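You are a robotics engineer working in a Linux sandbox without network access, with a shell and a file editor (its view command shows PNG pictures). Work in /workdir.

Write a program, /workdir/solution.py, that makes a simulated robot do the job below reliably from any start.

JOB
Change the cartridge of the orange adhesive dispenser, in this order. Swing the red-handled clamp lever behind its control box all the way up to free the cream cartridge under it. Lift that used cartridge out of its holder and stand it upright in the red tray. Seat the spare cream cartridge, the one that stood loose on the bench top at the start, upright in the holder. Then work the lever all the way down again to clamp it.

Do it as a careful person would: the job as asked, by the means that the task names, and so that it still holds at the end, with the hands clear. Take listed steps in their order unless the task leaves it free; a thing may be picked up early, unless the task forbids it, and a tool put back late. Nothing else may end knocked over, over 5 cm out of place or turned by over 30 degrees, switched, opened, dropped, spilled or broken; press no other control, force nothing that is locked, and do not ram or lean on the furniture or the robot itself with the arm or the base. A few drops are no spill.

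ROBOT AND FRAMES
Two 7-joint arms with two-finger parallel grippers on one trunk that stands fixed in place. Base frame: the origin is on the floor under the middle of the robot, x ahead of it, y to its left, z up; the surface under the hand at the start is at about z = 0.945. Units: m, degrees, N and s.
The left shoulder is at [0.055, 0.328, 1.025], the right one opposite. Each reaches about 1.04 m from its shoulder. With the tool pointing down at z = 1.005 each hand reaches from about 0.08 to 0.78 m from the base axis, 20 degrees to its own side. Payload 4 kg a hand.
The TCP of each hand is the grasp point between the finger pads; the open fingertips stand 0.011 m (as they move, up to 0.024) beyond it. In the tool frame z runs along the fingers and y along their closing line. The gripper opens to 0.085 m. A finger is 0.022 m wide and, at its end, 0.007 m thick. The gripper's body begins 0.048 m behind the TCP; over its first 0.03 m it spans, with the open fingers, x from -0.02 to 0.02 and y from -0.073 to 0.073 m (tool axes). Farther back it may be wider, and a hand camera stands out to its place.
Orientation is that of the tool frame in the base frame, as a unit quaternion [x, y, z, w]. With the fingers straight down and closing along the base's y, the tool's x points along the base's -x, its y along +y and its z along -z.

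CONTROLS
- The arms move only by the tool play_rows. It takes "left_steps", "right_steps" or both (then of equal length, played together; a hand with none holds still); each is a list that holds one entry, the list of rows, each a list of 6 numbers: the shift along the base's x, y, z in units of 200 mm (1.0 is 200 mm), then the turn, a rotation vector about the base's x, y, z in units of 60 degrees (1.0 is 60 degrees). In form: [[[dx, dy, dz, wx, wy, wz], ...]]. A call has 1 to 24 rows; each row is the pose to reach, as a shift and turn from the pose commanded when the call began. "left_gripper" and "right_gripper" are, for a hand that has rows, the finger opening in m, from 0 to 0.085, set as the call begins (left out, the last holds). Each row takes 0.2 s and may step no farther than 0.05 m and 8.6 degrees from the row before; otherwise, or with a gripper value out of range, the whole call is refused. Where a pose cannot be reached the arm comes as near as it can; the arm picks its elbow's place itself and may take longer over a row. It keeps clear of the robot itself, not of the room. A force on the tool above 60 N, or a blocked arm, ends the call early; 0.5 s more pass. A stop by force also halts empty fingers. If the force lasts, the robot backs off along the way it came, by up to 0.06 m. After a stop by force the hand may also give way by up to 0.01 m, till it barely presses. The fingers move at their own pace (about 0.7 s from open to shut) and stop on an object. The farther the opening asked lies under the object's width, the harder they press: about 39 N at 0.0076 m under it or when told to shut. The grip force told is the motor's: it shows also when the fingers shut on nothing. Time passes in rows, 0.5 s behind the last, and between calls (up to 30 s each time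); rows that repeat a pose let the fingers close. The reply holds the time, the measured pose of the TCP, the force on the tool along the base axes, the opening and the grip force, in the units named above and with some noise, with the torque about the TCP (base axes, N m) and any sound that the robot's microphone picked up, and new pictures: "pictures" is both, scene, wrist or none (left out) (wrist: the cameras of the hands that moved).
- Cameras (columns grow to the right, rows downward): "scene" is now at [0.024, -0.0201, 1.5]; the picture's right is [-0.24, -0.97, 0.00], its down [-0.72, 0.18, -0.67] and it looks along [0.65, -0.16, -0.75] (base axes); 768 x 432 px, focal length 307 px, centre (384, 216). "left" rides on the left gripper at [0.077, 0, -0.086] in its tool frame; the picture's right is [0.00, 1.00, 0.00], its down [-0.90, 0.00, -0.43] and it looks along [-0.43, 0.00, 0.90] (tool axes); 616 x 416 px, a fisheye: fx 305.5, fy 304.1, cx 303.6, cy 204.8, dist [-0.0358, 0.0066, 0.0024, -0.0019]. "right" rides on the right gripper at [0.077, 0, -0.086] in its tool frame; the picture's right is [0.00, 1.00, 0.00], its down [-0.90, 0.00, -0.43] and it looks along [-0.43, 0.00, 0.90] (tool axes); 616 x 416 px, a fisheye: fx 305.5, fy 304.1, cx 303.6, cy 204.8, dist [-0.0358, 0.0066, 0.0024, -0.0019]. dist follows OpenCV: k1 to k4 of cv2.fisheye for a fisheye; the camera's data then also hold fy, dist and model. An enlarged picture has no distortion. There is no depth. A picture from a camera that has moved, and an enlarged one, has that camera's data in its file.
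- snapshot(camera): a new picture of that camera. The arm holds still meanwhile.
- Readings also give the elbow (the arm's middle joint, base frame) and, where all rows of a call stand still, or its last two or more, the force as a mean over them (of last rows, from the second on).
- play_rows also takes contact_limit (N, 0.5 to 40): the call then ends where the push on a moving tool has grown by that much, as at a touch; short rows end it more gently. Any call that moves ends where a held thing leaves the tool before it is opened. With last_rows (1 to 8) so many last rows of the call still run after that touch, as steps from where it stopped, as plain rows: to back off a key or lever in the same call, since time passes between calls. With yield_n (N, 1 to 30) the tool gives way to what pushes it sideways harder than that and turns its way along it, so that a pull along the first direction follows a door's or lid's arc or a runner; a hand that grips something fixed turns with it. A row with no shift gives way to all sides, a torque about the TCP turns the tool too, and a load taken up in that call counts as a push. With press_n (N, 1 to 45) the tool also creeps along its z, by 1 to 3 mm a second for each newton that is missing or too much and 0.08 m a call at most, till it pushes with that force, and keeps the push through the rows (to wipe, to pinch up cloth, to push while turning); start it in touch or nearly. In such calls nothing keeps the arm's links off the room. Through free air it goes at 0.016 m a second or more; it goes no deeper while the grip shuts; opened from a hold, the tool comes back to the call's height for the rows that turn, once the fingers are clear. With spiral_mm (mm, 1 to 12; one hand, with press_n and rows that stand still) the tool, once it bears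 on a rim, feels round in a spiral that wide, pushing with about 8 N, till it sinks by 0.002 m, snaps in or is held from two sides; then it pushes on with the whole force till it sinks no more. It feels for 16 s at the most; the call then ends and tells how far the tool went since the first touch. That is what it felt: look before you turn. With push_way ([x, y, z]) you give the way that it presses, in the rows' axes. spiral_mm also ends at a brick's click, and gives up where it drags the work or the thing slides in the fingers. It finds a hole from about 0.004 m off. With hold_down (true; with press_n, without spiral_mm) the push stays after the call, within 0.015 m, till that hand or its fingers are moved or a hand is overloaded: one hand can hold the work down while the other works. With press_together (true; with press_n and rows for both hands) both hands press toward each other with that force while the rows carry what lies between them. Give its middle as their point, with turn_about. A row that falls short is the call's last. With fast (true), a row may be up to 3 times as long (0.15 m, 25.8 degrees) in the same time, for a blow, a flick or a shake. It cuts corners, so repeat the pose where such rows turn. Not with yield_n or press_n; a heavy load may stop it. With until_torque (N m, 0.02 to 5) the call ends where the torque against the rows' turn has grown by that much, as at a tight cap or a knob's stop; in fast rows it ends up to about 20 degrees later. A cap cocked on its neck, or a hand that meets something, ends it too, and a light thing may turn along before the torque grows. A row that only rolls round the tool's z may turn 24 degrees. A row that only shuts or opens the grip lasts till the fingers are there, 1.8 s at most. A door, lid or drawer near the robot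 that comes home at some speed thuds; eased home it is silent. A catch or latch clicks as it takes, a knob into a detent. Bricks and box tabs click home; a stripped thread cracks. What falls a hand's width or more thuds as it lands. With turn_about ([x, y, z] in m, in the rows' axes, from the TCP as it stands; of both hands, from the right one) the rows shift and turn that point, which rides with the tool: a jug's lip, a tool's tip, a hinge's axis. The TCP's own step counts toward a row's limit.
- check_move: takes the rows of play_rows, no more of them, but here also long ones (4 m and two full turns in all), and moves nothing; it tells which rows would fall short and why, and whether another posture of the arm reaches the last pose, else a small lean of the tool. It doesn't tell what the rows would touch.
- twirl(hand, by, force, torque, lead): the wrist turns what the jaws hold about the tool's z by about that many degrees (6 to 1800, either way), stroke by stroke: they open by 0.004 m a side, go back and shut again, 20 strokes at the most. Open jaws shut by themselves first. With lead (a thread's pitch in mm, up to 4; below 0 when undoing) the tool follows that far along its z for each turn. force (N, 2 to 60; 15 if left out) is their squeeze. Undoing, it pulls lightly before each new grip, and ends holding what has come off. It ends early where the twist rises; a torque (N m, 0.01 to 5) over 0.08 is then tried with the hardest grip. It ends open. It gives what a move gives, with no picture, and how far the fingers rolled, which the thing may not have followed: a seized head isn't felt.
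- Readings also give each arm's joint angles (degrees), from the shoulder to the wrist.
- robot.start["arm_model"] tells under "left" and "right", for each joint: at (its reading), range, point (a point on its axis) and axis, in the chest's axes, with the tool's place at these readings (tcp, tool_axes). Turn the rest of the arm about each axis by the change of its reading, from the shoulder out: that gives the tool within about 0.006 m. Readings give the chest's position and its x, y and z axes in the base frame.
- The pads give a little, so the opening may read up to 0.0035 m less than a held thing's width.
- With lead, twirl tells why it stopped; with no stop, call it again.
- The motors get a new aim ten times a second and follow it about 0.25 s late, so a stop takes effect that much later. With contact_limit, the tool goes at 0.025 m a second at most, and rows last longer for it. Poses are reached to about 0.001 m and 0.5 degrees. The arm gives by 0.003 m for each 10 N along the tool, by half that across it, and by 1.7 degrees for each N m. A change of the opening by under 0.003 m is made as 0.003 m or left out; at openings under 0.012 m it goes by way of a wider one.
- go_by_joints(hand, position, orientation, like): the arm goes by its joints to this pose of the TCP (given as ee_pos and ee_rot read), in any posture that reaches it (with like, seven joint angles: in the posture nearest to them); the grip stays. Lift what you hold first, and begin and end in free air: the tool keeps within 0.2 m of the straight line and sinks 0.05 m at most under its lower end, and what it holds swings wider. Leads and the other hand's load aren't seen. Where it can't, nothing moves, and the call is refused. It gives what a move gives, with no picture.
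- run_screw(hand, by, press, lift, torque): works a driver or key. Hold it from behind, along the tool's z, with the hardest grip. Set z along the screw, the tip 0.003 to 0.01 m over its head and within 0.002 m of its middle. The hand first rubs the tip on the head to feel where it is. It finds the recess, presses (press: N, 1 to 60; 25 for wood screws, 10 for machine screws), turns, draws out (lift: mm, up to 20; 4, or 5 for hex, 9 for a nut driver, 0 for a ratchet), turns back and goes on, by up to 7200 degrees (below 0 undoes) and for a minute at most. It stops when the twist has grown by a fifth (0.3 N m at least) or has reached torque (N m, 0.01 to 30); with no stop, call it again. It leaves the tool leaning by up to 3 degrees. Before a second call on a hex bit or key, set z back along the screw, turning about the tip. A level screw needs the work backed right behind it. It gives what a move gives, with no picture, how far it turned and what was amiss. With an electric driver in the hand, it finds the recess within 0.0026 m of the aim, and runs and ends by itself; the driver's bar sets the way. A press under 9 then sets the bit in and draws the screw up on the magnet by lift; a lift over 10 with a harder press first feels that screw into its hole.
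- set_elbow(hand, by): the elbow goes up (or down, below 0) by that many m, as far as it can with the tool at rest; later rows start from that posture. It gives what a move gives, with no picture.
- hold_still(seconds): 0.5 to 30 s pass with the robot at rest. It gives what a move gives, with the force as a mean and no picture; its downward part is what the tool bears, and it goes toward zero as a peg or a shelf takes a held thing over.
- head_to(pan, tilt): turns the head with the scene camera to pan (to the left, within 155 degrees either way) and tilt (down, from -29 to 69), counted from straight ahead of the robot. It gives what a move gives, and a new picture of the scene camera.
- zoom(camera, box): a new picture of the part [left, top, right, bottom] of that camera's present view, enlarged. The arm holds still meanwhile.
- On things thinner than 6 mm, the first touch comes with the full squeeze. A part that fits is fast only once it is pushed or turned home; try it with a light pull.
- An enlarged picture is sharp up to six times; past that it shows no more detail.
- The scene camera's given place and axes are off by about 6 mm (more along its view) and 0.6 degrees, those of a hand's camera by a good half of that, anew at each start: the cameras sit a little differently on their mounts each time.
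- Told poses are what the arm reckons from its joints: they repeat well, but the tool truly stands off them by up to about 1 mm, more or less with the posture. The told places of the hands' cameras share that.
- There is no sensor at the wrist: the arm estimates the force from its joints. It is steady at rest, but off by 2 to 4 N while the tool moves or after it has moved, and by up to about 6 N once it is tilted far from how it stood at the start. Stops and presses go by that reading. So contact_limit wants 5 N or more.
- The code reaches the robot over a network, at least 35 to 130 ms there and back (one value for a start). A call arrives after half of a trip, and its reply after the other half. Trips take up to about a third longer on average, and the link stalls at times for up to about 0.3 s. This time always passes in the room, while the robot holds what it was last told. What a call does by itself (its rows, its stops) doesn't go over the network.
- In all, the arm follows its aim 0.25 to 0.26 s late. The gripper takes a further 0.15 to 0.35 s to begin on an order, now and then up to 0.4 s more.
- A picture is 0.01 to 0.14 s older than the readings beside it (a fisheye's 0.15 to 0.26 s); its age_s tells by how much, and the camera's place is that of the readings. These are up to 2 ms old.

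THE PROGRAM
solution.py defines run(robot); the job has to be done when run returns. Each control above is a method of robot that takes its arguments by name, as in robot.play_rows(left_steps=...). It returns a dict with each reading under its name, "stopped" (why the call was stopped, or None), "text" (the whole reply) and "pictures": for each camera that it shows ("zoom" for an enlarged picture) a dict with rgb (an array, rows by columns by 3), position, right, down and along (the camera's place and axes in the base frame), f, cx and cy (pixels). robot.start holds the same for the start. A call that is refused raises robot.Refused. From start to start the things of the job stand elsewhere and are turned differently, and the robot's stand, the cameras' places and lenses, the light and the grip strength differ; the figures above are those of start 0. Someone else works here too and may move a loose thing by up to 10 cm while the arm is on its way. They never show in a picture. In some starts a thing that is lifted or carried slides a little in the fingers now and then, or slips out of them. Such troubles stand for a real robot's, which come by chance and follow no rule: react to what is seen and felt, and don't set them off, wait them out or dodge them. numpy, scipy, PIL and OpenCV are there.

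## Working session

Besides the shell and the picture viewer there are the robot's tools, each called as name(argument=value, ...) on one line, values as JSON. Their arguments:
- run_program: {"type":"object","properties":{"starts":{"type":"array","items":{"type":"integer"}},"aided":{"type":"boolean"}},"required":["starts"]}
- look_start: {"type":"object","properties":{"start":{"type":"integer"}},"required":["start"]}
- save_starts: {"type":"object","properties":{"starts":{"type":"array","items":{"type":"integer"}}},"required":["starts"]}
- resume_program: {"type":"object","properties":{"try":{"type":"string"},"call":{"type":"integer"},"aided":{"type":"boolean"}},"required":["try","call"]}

Start 0 reads:
time_s: 0.0
left_ee_pos: [0.373, 0.335, 1.1293]
left_ee_rot: [0.0, 1.0, -0.001, 0.0]
left_ft_force: [0.0, 0.0, 0.0]
left_moment: [0.0, 0.0, 0.0]
left_grip_width: 0.0851
left_finger_force: 0.1
left_joint angles: [-106.4, -14.5, -83.4, 89.9, -14.5, 91.8, -157.2]
left_elbow: [0.0811, 0.2202, 1.431]
right_ee_pos: [0.3738, -0.3359, 1.1295]
right_ee_rot: [0.001, 1.0, 0.002, 0.001]
right_ft_force: [0.0, 0.0, 0.0]
right_moment: [0.0, 0.0, 0.0]
right_grip_width: 0.0851
right_finger_force: 0.0
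right_joint angles: [-108.3, -18.7, -79.3, 89.9, -18.6, 93.5, -151.7]
right_elbow: [0.0939, -0.1931, 1.421]
chest position: [0.0001, 0.0, 1.0248]
chest axes: [[1.0, 0.0, 0.0], [0.0, 1.0, 0.0], [0.0, 0.0, 1.0]]
head pan, tilt: [-14.1, 48.2]
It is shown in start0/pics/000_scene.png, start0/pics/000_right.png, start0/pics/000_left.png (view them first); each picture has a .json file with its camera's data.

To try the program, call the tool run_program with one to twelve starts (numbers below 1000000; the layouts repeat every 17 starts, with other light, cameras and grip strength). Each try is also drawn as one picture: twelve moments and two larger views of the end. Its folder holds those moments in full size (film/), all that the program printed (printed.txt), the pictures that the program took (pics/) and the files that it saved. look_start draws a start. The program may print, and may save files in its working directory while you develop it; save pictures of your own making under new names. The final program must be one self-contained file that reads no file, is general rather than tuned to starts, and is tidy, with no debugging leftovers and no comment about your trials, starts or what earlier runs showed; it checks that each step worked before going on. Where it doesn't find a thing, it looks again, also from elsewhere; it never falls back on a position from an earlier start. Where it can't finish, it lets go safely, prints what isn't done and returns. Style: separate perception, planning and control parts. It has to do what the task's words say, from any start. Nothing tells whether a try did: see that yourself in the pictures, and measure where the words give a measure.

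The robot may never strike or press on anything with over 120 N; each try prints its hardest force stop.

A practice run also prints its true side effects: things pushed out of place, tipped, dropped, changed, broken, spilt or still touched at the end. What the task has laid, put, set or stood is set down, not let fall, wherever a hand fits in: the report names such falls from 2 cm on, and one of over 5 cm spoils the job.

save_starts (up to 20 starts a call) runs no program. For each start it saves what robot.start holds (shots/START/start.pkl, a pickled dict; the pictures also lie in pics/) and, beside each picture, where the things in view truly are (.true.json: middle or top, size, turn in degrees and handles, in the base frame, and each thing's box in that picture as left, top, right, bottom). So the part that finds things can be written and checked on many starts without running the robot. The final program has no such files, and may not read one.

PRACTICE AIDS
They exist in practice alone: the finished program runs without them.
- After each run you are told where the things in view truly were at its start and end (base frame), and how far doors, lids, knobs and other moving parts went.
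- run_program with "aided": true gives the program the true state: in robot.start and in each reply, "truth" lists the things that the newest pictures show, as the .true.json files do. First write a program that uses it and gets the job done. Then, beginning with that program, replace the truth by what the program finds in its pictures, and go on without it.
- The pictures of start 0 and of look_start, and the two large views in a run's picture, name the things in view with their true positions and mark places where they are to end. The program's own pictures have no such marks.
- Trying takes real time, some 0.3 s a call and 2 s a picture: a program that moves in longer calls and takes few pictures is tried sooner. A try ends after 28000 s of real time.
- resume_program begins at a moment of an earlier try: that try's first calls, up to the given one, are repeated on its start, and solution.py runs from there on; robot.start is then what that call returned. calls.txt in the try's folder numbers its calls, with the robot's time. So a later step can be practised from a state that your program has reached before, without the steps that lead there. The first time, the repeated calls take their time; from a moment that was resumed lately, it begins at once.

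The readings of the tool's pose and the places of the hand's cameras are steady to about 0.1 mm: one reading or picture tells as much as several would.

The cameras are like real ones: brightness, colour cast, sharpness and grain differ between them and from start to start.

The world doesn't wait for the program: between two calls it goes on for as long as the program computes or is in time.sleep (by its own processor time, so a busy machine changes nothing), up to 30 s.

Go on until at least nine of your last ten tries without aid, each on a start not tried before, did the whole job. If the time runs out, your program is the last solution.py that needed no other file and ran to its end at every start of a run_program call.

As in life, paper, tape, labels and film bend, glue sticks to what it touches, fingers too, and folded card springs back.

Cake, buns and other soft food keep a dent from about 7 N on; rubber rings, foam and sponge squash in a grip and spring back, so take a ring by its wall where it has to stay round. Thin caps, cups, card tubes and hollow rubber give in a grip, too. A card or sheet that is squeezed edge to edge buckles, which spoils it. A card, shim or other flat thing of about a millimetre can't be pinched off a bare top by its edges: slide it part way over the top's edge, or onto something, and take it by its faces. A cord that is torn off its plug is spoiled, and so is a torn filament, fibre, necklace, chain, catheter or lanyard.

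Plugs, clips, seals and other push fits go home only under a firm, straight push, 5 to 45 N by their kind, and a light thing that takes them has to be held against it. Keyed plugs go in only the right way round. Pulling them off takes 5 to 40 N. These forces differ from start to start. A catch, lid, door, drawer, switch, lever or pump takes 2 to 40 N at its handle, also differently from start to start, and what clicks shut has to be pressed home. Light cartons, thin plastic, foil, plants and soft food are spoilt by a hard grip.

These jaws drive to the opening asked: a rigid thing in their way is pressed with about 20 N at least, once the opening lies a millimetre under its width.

```bash
cd /workdir; ls -laR . | head -50; cat start0/pics/*.json; nproc; free -g; python3 -V; pip list 2>/dev/null
```

```text
.:
total 16
drwxr-xr-x  4 agent agent 4096 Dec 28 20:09 .
drwxr-xr-x 22 root  root  4096 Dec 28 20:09 ..
drwxr-xr-x  2 agent agent 4096 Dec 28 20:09 pics
drwxr-xr-x  3 agent agent 4096 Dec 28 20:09 start0

./pics:
total 8
drwxr-xr-x 2 agent agent 4096 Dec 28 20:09 .
drwxr-xr-x 4 agent agent 4096 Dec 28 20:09 ..

./start0:
total 12
drwxr-xr-x 3 agent agent 4096 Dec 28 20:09 .
drwxr-xr-x 4 agent agent 4096 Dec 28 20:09 ..
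drwxr-xr-x 2 agent agent 4096 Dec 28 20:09 pics

./start0/pics:
total 1188
drwxr-xr-x 2 agent agent   4096 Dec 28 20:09 .
drwxr-xr-x 3 agent agent   4096 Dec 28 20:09 ..
-rw-r--r-- 1 agent agent    273 Jan  1  1970 000_left.json
-rw-r--r-- 1 agent agent 332482 Jan  1  1970 000_left.png
-rw-r--r-- 1 agent agent    273 Jan  1  1970 000_right.json
-rw-r--r-- 1 agent agent 355963 Jan  1  1970 000_right.png
-rw-r--r-- 1 agent agent    195 Jan  1  1970 000_scene.json
-rw-r--r-- 1 agent agent 501645 Jan  1  1970 000_scene.png
{"position": [0.2966, 0.3354, 1.2148], "right": [0.0003, 1.0, -0.0008], "down": [0.9032, 0.0001, 0.4292], "along": [0.4292, -0.0009, -0.9032], "f": 305.5, "cx": 303.6, "cy": 204.8, "fy": 304.1, "dist": [-0.0358, 0.0066, 0.0024, -0.0019], "model": "fisheye", "age_s": 0.169}{"position": [0.2973, -0.3359, 1.2152], "right": [0.0025, 1.0, 0.0043], "down": [0.9023, -0.0041, 0.4311], "along": [0.4311, 0.0028, -0.9023], "f": 305.5, "cx": 303.6, "cy": 204.8, "fy": 304.1, "dist": [-0.0358, 0.0066, 0.0024, -0.0019], "model": "fisheye", "age_s": 0.199}{"position": [0.024, -0.0201, 1.5], "right": [-0.2441, -0.9698, 0.0], "down": [-0.7234, 0.1821, -0.666], "along": [0.6459, -0.1626, -0.7459], "f": 306.9, "cx": 384.0, "cy": 216.0, "age_s": 0.128}2
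               total        used        free      shared  buff/cache   available
Mem:               3           0           3           0           0           3
Swap:              0           0           0
Python 3.13.15
```

View /workdir/start0/pics/000_scene.png

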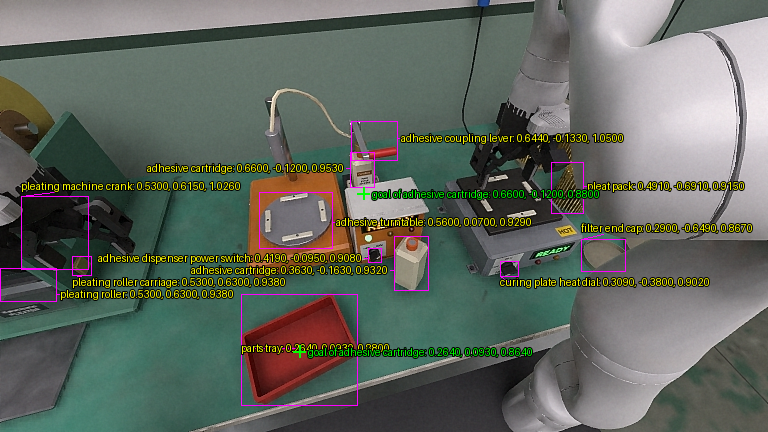

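View /workdir/start0/pics/000_right.png

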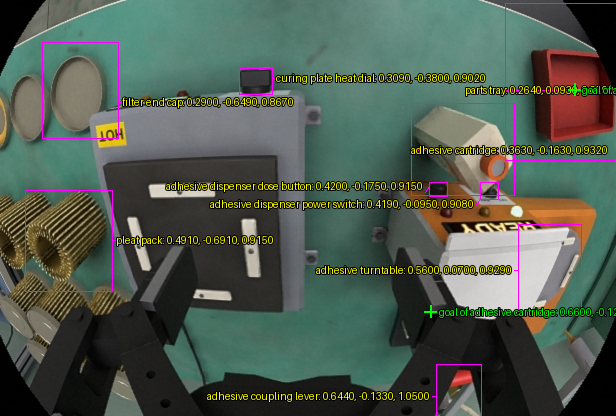

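View /workdir/start0/pics/000_left.png

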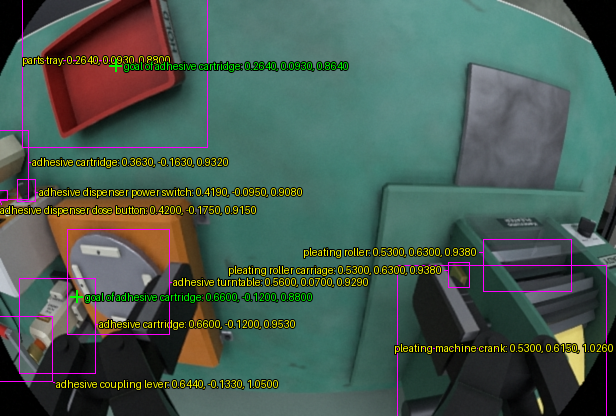

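save_starts(starts=[0,1,2,3,4,5,6,7,8,9,10,11,12,13,14,15,16])

```text
shots/0: start.pkl, pics/000_scene.true.json, pics/000_right.true.json, pics/000_left.true.json
shots/1: start.pkl, pics/000_scene.true.json, pics/000_right.true.json, pics/000_left.true.json
shots/2: start.pkl, pics/000_scene.true.json, pics/000_right.true.json, pics/000_left.true.json
shots/3: start.pkl, pics/000_scene.true.json, pics/000_right.true.json, pics/000_left.true.json
shots/4: start.pkl, pics/000_scene.true.json, pics/000_right.true.json, pics/000_left.true.json
shots/5: start.pkl, pics/000_scene.true.json, pics/000_right.true.json, pics/000_left.true.json
shots/6: start.pkl, pics/000_scene.true.json, pics/000_right.true.json, pics/000_left.true.json
shots/7: start.pkl, pics/000_scene.true.json, pics/000_right.true.json, pics/000_left.true.json
shots/8: start.pkl, pics/000_scene.true.json, pics/000_right.true.json, pics/000_left.true.json
shots/9: start.pkl, pics/000_scene.true.json, pics/000_right.true.json, pics/000_left.true.json
shots/10: start.pkl, pics/000_scene.true.json, pics/000_right.true.json, pics/000_left.true.json
shots/11: start.pkl, pics/000_scene.true.json, pics/000_right.true.json, pics/000_left.true.json
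shots/12: start.pkl, pics/000_scene.true.json, pics/000_right.true.json, pics/000_left.true.json
shots/13: start.pkl, pics/000_scene.true.json, pics/000_right.true.json, pics/000_left.true.json
shots/14: start.pkl, pics/000_scene.true.json, pics/000_right.true.json, pics/000_left.true.json
shots/15: start.pkl, pics/000_scene.true.json, pics/000_right.true.json, pics/000_left.true.json
shots/16: start.pkl, pics/000_scene.true.json, pics/000_right.true.json, pics/000_left.true.json
```

```bash
cd /workdir; ls -R shots/0; cat shots/0/pics/000_scene.true.json; python3 -c "
import pickle
d=pickle.load(open('shots/0/start.pkl','rb'))
for k,v in d.items():
    if k=='pictures':
        for kk,vv in v.items(): print(kk,{a:(b if a!='rgb' else b.shape) for a,b in vv.items()})
    else: print(k,repr(v))
"; python3 -c "import numpy,scipy,cv2,PIL;print(numpy.__version__,scipy.__version__,cv2.__version__,PIL.__version__)"; python3 -c "import matplotlib"
```

```text
shots/0:
pics
start.pkl

shots/0/pics:
000_left.json
000_left.png
000_left.true.json
000_right.json
000_right.png
000_right.true.json
000_scene.json
000_scene.png
000_scene.true.json
{"time_s": 0.0, "things": [{"name": "adhesive coupling lever", "centre": [0.644, -0.133, 1.05], "handles": [[0.598, -0.166, 1.055]], "moves": "turns", "axis": [0.0, -1.0, 0.0], "pivot": [0.735, -0.12, 1.055], "now": 100.1, "shut_open": [0.0, 103.0], "box": [351, 121, 397, 160]}, {"name": "adhesive cartridge", "centre": [0.66, -0.12, 0.953], "size": [0.056, 0.056, 0.145], "yaw": -90.0, "tilt": 0, "foot_top_z": [0.88, 1.025], "box": [350, 152, 374, 187]}, {"name": "hold tray", "top": [0.264, 0.093, 0.864], "size": [0.112, 0.172], "yaw": -167.0}, {"name": "adhesive cartridge", "centre": [0.363, -0.163, 0.932], "size": [0.056, 0.056, 0.145], "yaw":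 44.0, "tilt": 0, "foot_top_z": [0.86, 1.005], "box": [394, 236, 428, 290]}, {"name": "adhesive holder", "top": [0.66, -0.12, 0.88], "size": [0.062, 0.062], "yaw": -90.0}, {"name": "curing plate heat dial", "centre": [0.309, -0.38, 0.902], "handles": [[0.303, -0.38, 0.902]], "moves": "turns", "axis": [1.0, 0.0, 0.0], "pivot": [0.32, -0.38, 0.902], "now": -0.0, "shut_open": [0.0, 180.0], "box": [500, 261, 518, 276]}, {"name": "adhesive dispenser dose button", "centre": [0.42, -0.175, 0.915], "handles": [[0.415, -0.175, 0.915]], "moves": "slides", "axis": [1.0, 0.0, 0.0], "now": -0.0, "shut_open": [0.0, 0.005]}, {"name": "adhesive dispenser power switch", "centre": [0.419, -0.095, 0.908], "handles": [[0.413, -0.095, 0.908]], "moves": "turns", "axis": [1.0, 0.0, 0.0], "pivot": [0.43, -0.095, 0.908], "now": 90.0, "shut_open": [0.0, 90.0], "box": [368, 248, 381, 262]}, {"name": "pleating machine crank", "centre": [0.53, 0.615, 1.026], "handles": [[0.53, 0.45, 1.105]], "moves": "turns", "axis": [0.0, -1.0, 0.0], "pivot": [0.53, 0.63, 1.02], "now": 0.0, "shut_open": [0.0, 360.0], "box": [21, 196, 88, 269]}, {"name": "parts tray", "centre": [0.264, 0.093, 0.88], "size": [0.128, 0.188, 0.04], "yaw": -167.0, "tilt": 0, "foot_top_z": [0.86, 0.9], "box": [241, 294, 357, 405]}, {"name": "adhesive turntable", "centre": [0.56, 0.07, 0.929], "moves": "turns", "axis": [0.0, 0.0, 1.0], "pivot": [0.56, 0.07, 0.93], "now": 0.0, "shut_open": [0.0, 360.0], "box": [259, 192, 332, 248]}, {"name": "pleating roller", "centre": [0.53, 0.63, 0.938], "moves": "turns", "axis": [0.0, 1.0, 0.0], "pivot": [0.53, 0.63, 0.938], "now": 0.0, "shut_open": [0.0, 360.0], "box": [0, 268, 56, 301]}, {"name": "pleating roller carriage", "centre": [0.53, 0.63, 0.938], "moves": "slides", "axis": [0.0, 0.0, 1.0], "now":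 -0.0, "shut_open": [0.0, 0.012], "box": [72, 256, 91, 275]}, {"name": "filter end cap", "centre": [0.29, -0.649, 0.867], "size": [0.112, 0.112, 0.014], "yaw": 90.0, "tilt": 0, "foot_top_z": [0.86, 0.874], "box": [581, 239, 625, 271]}, {"name": "pleat pack", "centre": [0.491, -0.691, 0.915], "size": [0.096, 0.091, 0.11], "yaw": 90.0, "tilt": 0, "foot_top_z": [0.86, 0.97], "box": [551, 162, 583, 213]}]}stopped None
text 'time_s: 0.0\nleft_ee_pos: [0.373, 0.335, 1.1293]\nleft_ee_rot: [0.0, 1.0, -0.001, 0.0]\nleft_ft_force: [0.0, 0.0, 0.0]\nleft_moment: [0.0, 0.0, 0.0]\nleft_grip_width: 0.0851\nleft_finger_force: 0.1\nleft_joint angles: [-106.4, -14.5, -83.4, 89.9, -14.5, 91.8, -157.2]\nleft_elbow: [0.0811, 0.2202, 1.431]\nright_ee_pos: [0.3738, -0.3359, 1.1295]\nright_ee_rot: [0.001, 1.0, 0.002, 0.001]\nright_ft_force: [0.0, 0.0, 0.0]\nright_moment: [0.0, 0.0, 0.0]\nright_grip_width: 0.0851\nright_finger_force: 0.0\nright_joint angles: [-108.3, -18.7, -79.3, 89.9, -18.6, 93.5, -151.7]\nright_elbow: [0.0939, -0.1931, 1.421]\nchest position: [0.0001, 0.0, 1.0248]\nchest axes: [[1.0, 0.0, 0.0], [0.0, 1.0, 0.0], [0.0, 0.0, 1.0]]\nhead pan, tilt: [-14.1, 48.2]'
time_s 0.0
left_ee_pos [0.373, 0.335, 1.1293]
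left_ee_rot [0.0, 1.0, -0.001, 0.0]
left_ft_force [0.0, 0.0, 0.0]
left_moment [0.0, 0.0, 0.0]
left_grip_width 0.0851
left_finger_force 0.1
left_joint angles [-106.4, -14.5, -83.4, 89.9, -14.5, 91.8, -157.2]
left_elbow [0.0811, 0.2202, 1.431]
right_ee_pos [0.3738, -0.3359, 1.1295]
right_ee_rot [0.001, 1.0, 0.002, 0.001]
right_ft_force [0.0, 0.0, 0.0]
right_moment [0.0, 0.0, 0.0]
right_grip_width 0.0851
right_finger_force 0.0
right_joint angles [-108.3, -18.7, -79.3, 89.9, -18.6, 93.5, -151.7]
right_elbow [0.0939, -0.1931, 1.421]
chest position [0.0001, 0.0, 1.0248]
chest axes [[1.0, 0.0, 0.0], [0.0, 1.0, 0.0], [0.0, 0.0, 1.0]]
head pan, tilt [-14.1, 48.2]
scene {'position': array([ 0.024 , -0.0201,  1.5   ]), 'right': array([-0.2441, -0.9698,  0.    ]), 'down': array([-0.7234,  0.1821, -0.666 ]), 'along': array([ 0.6459, -0.1626, -0.7459]), 'f': 306.9, 'cx': 384.0, 'cy': 216.0, 'age_s': 0.128, 'rgb': (432, 768, 3)}
right {'position': array([ 0.2973, -0.3359,  1.2152]), 'right': array([0.0025, 1.    , 0.0043]), 'down': array([ 0.9023, -0.0041,  0.4311]), 'along': array([ 0.4311,  0.0028, -0.9023]), 'f': 305.5, 'cx': 303.6, 'cy': 204.8, 'fy': 304.1, 'dist': array([-0.0358,  0.0066,  0.0024, -0.0019]), 'model': 'fisheye', 'age_s': 0.199, 'rgb': (416, 616, 3)}
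left {'position': array([0.2966, 0.3354, 1.2148]), 'right': array([ 3.e-04,  1.e+00, -8.e-04]), 'down': array([9.032e-01, 1.000e-04, 4.292e-01]), 'along': array([ 4.292e-01, -9.000e-04, -9.032e-01]), 'f': 305.5, 'cx': 303.6, 'cy': 204.8, 'fy': 304.1, 'dist': array([-0.0358,  0.0066,  0.0024, -0.0019]), 'model': 'fisheye', 'age_s': 0.169, 'rgb': (416, 616, 3)}
arm_model {'left': {'at': [-106.37, -14.53, -83.36, 89.9, -14.49, 91.8, -157.22], 'range': [[-175.0, 175.0], [-126.0, 126.0], [-175.0, 175.0], [2.0, 145.0], [-175.0, 175.0], [-117.0, 117.0], [-175.0, 175.0]], 'point': [[0.06, 0.33, -0.1284], [0.0548, 0.3285, 0.0], [0.0636, 0.2761, 0.2037], [0.0809, 0.2197, 0.4057], [0.2754, 0.2947, 0.4105], [0.3731, 0.3355, 0.4138], [0.3732, 0.3352, 0.2463]], 'axis': [[0.0, 0.0, -1.0], [-0.9595, -0.2818, 0.0], [0.0707, -0.2407, 0.968], [-0.3819, 0.89, 0.2492], [0.9216, 0.3868, 0.0307], [-0.387, 0.9221, -0.0009], [-0.0003, -0.0011, -1.0]], 'slides': [False, False, False, False, False, False, False], 'tcp': [0.3731, 0.335, 0.1043], 'tool_axes': [[-1.0, 0.0002, 0.0003], [0.0002, 1.0, -0.0011], [-0.0003, -0.0011, -1.0]]}, 'right': {'at': [-108.33, -18.67, -79.29, 89.85, -18.61, 93.55, -151.71], 'range': [[-175.0, 175.0], [-126.0, 126.0], [-175.0, 175.0], [2.0, 145.0], [-175.0, 175.0], [-117.0, 117.0], [-175.0, 175.0]], 'point': [[0.06, -0.33, -0.1284], [0.0549, -0.3283, 0.0], [0.07, -0.2624, 0.1993], [0.0942, -0.1932, 0.3966], [0.2801, -0.287, 0.4075], [0.3732, -0.3372, 0.4141], [0.3736, -0.3365, 0.2466]], 'axis': [[0.0, 0.0, 1.0], [0.9492, -0.3145, 0.0], [-0.1007, -0.3038, -0.9474], [0.4692, 0.8252, -0.3145], [-0.8776, 0.4754, -0.0619], [0.4761, 0.8794, 0.0042], [-0.002, -0.0037, 1.0]], 'slides': [False, False, False, False, False, False, False], 'tcp': [0.3739, -0.3359, 0.1046], 'tool_axes':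 [[-1.0, 0.0024, -0.002], [0.0024, 1.0, 0.0037], [0.002, 0.0037, -1.0]]}}
2.3.5 1.16.1 4.12.0 12.3.0Traceback (most recent call last):
  File "<string>", line 1, in <module>
    import matplotlib
ModuleNotFoundError: No module named 'matplotlib'
```

```bash
cd /workdir; python3 -c "
import json,pickle
for s in range(17):
    d=pickle.load(open(f'shots/{s}/start.pkl','rb'))
    print('=====',s,d['left_ee_pos'],d['right_ee_pos'],d['chest position'],d['head pan, tilt'],d['pictures']['scene']['position'],d['pictures']['scene']['f'],d['pictures']['left']['f'])
    seen=set()
    for c in ['scene','left','right']:
      for t in json.load(open(f'shots/{s}/pics/000_{c}.true.json'))['things']:
        t.pop('box',None)
        k=json.dumps(t)
        if k in seen: continue
        seen.add(k)
        if any(w in t['name'] for w in ['lever','cartridge','tray','holder']): print('  ',t)
"
python3 -c "
from PIL import Image
for k in range(3):
    im=Image.new('RGB',(768*2,432*3))
    for i in range(6):
        s=k*6+i
        if s>16: break
        im.paste(Image.open(f'shots/{s}/pics/000_scene.png'),((i%2)*768,(i//2)*432))
    im.save(f'pics/m{k}.png')
"
```

```text
===== 0 [0.373, 0.335, 1.1293] [0.3738, -0.3359, 1.1295] [0.0001, 0.0, 1.0248] [-14.1, 48.2] [ 0.024  -0.0201  1.5   ] 306.9 305.5
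   {'name': 'adhesive coupling lever', 'centre': [0.644, -0.133, 1.05], 'handles': [[0.598, -0.166, 1.055]], 'moves': 'turns', 'axis': [0.0, -1.0, 0.0], 'pivot': [0.735, -0.12, 1.055], 'now': 100.1, 'shut_open': [0.0, 103.0]}
   {'name': 'adhesive cartridge', 'centre': [0.66, -0.12, 0.953], 'size': [0.056, 0.056, 0.145], 'yaw': -90.0, 'tilt': 0, 'foot_top_z': [0.88, 1.025]}
   {'name': 'hold tray', 'top': [0.264, 0.093, 0.864], 'size': [0.112, 0.172], 'yaw': -167.0}
   {'name': 'adhesive cartridge', 'centre': [0.363, -0.163, 0.932], 'size': [0.056, 0.056, 0.145], 'yaw': 44.0, 'tilt': 0, 'foot_top_z': [0.86, 1.005]}
   {'name': 'adhesive holder', 'top': [0.66, -0.12, 0.88], 'size': [0.062, 0.062], 'yaw': -90.0}
   {'name': 'parts tray', 'centre': [0.264, 0.093, 0.88], 'size': [0.128, 0.188, 0.04], 'yaw': -167.0, 'tilt': 0, 'foot_top_z': [0.86, 0.9]}Traceback (most recent call last):
  File "<string>", line 5, in <module>
    print('=====',s,d['left_ee_pos'],d['right_ee_pos'],d['chest position'],d['head pan, tilt'],d['pictures']['scene']['position'],d['pictures']['scene']['f'],d['pictures']['left']['f'])
                                                                           ~^^^^^^^^^^^^^^^^^^
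KeyError: 'head pan, tilt'
```

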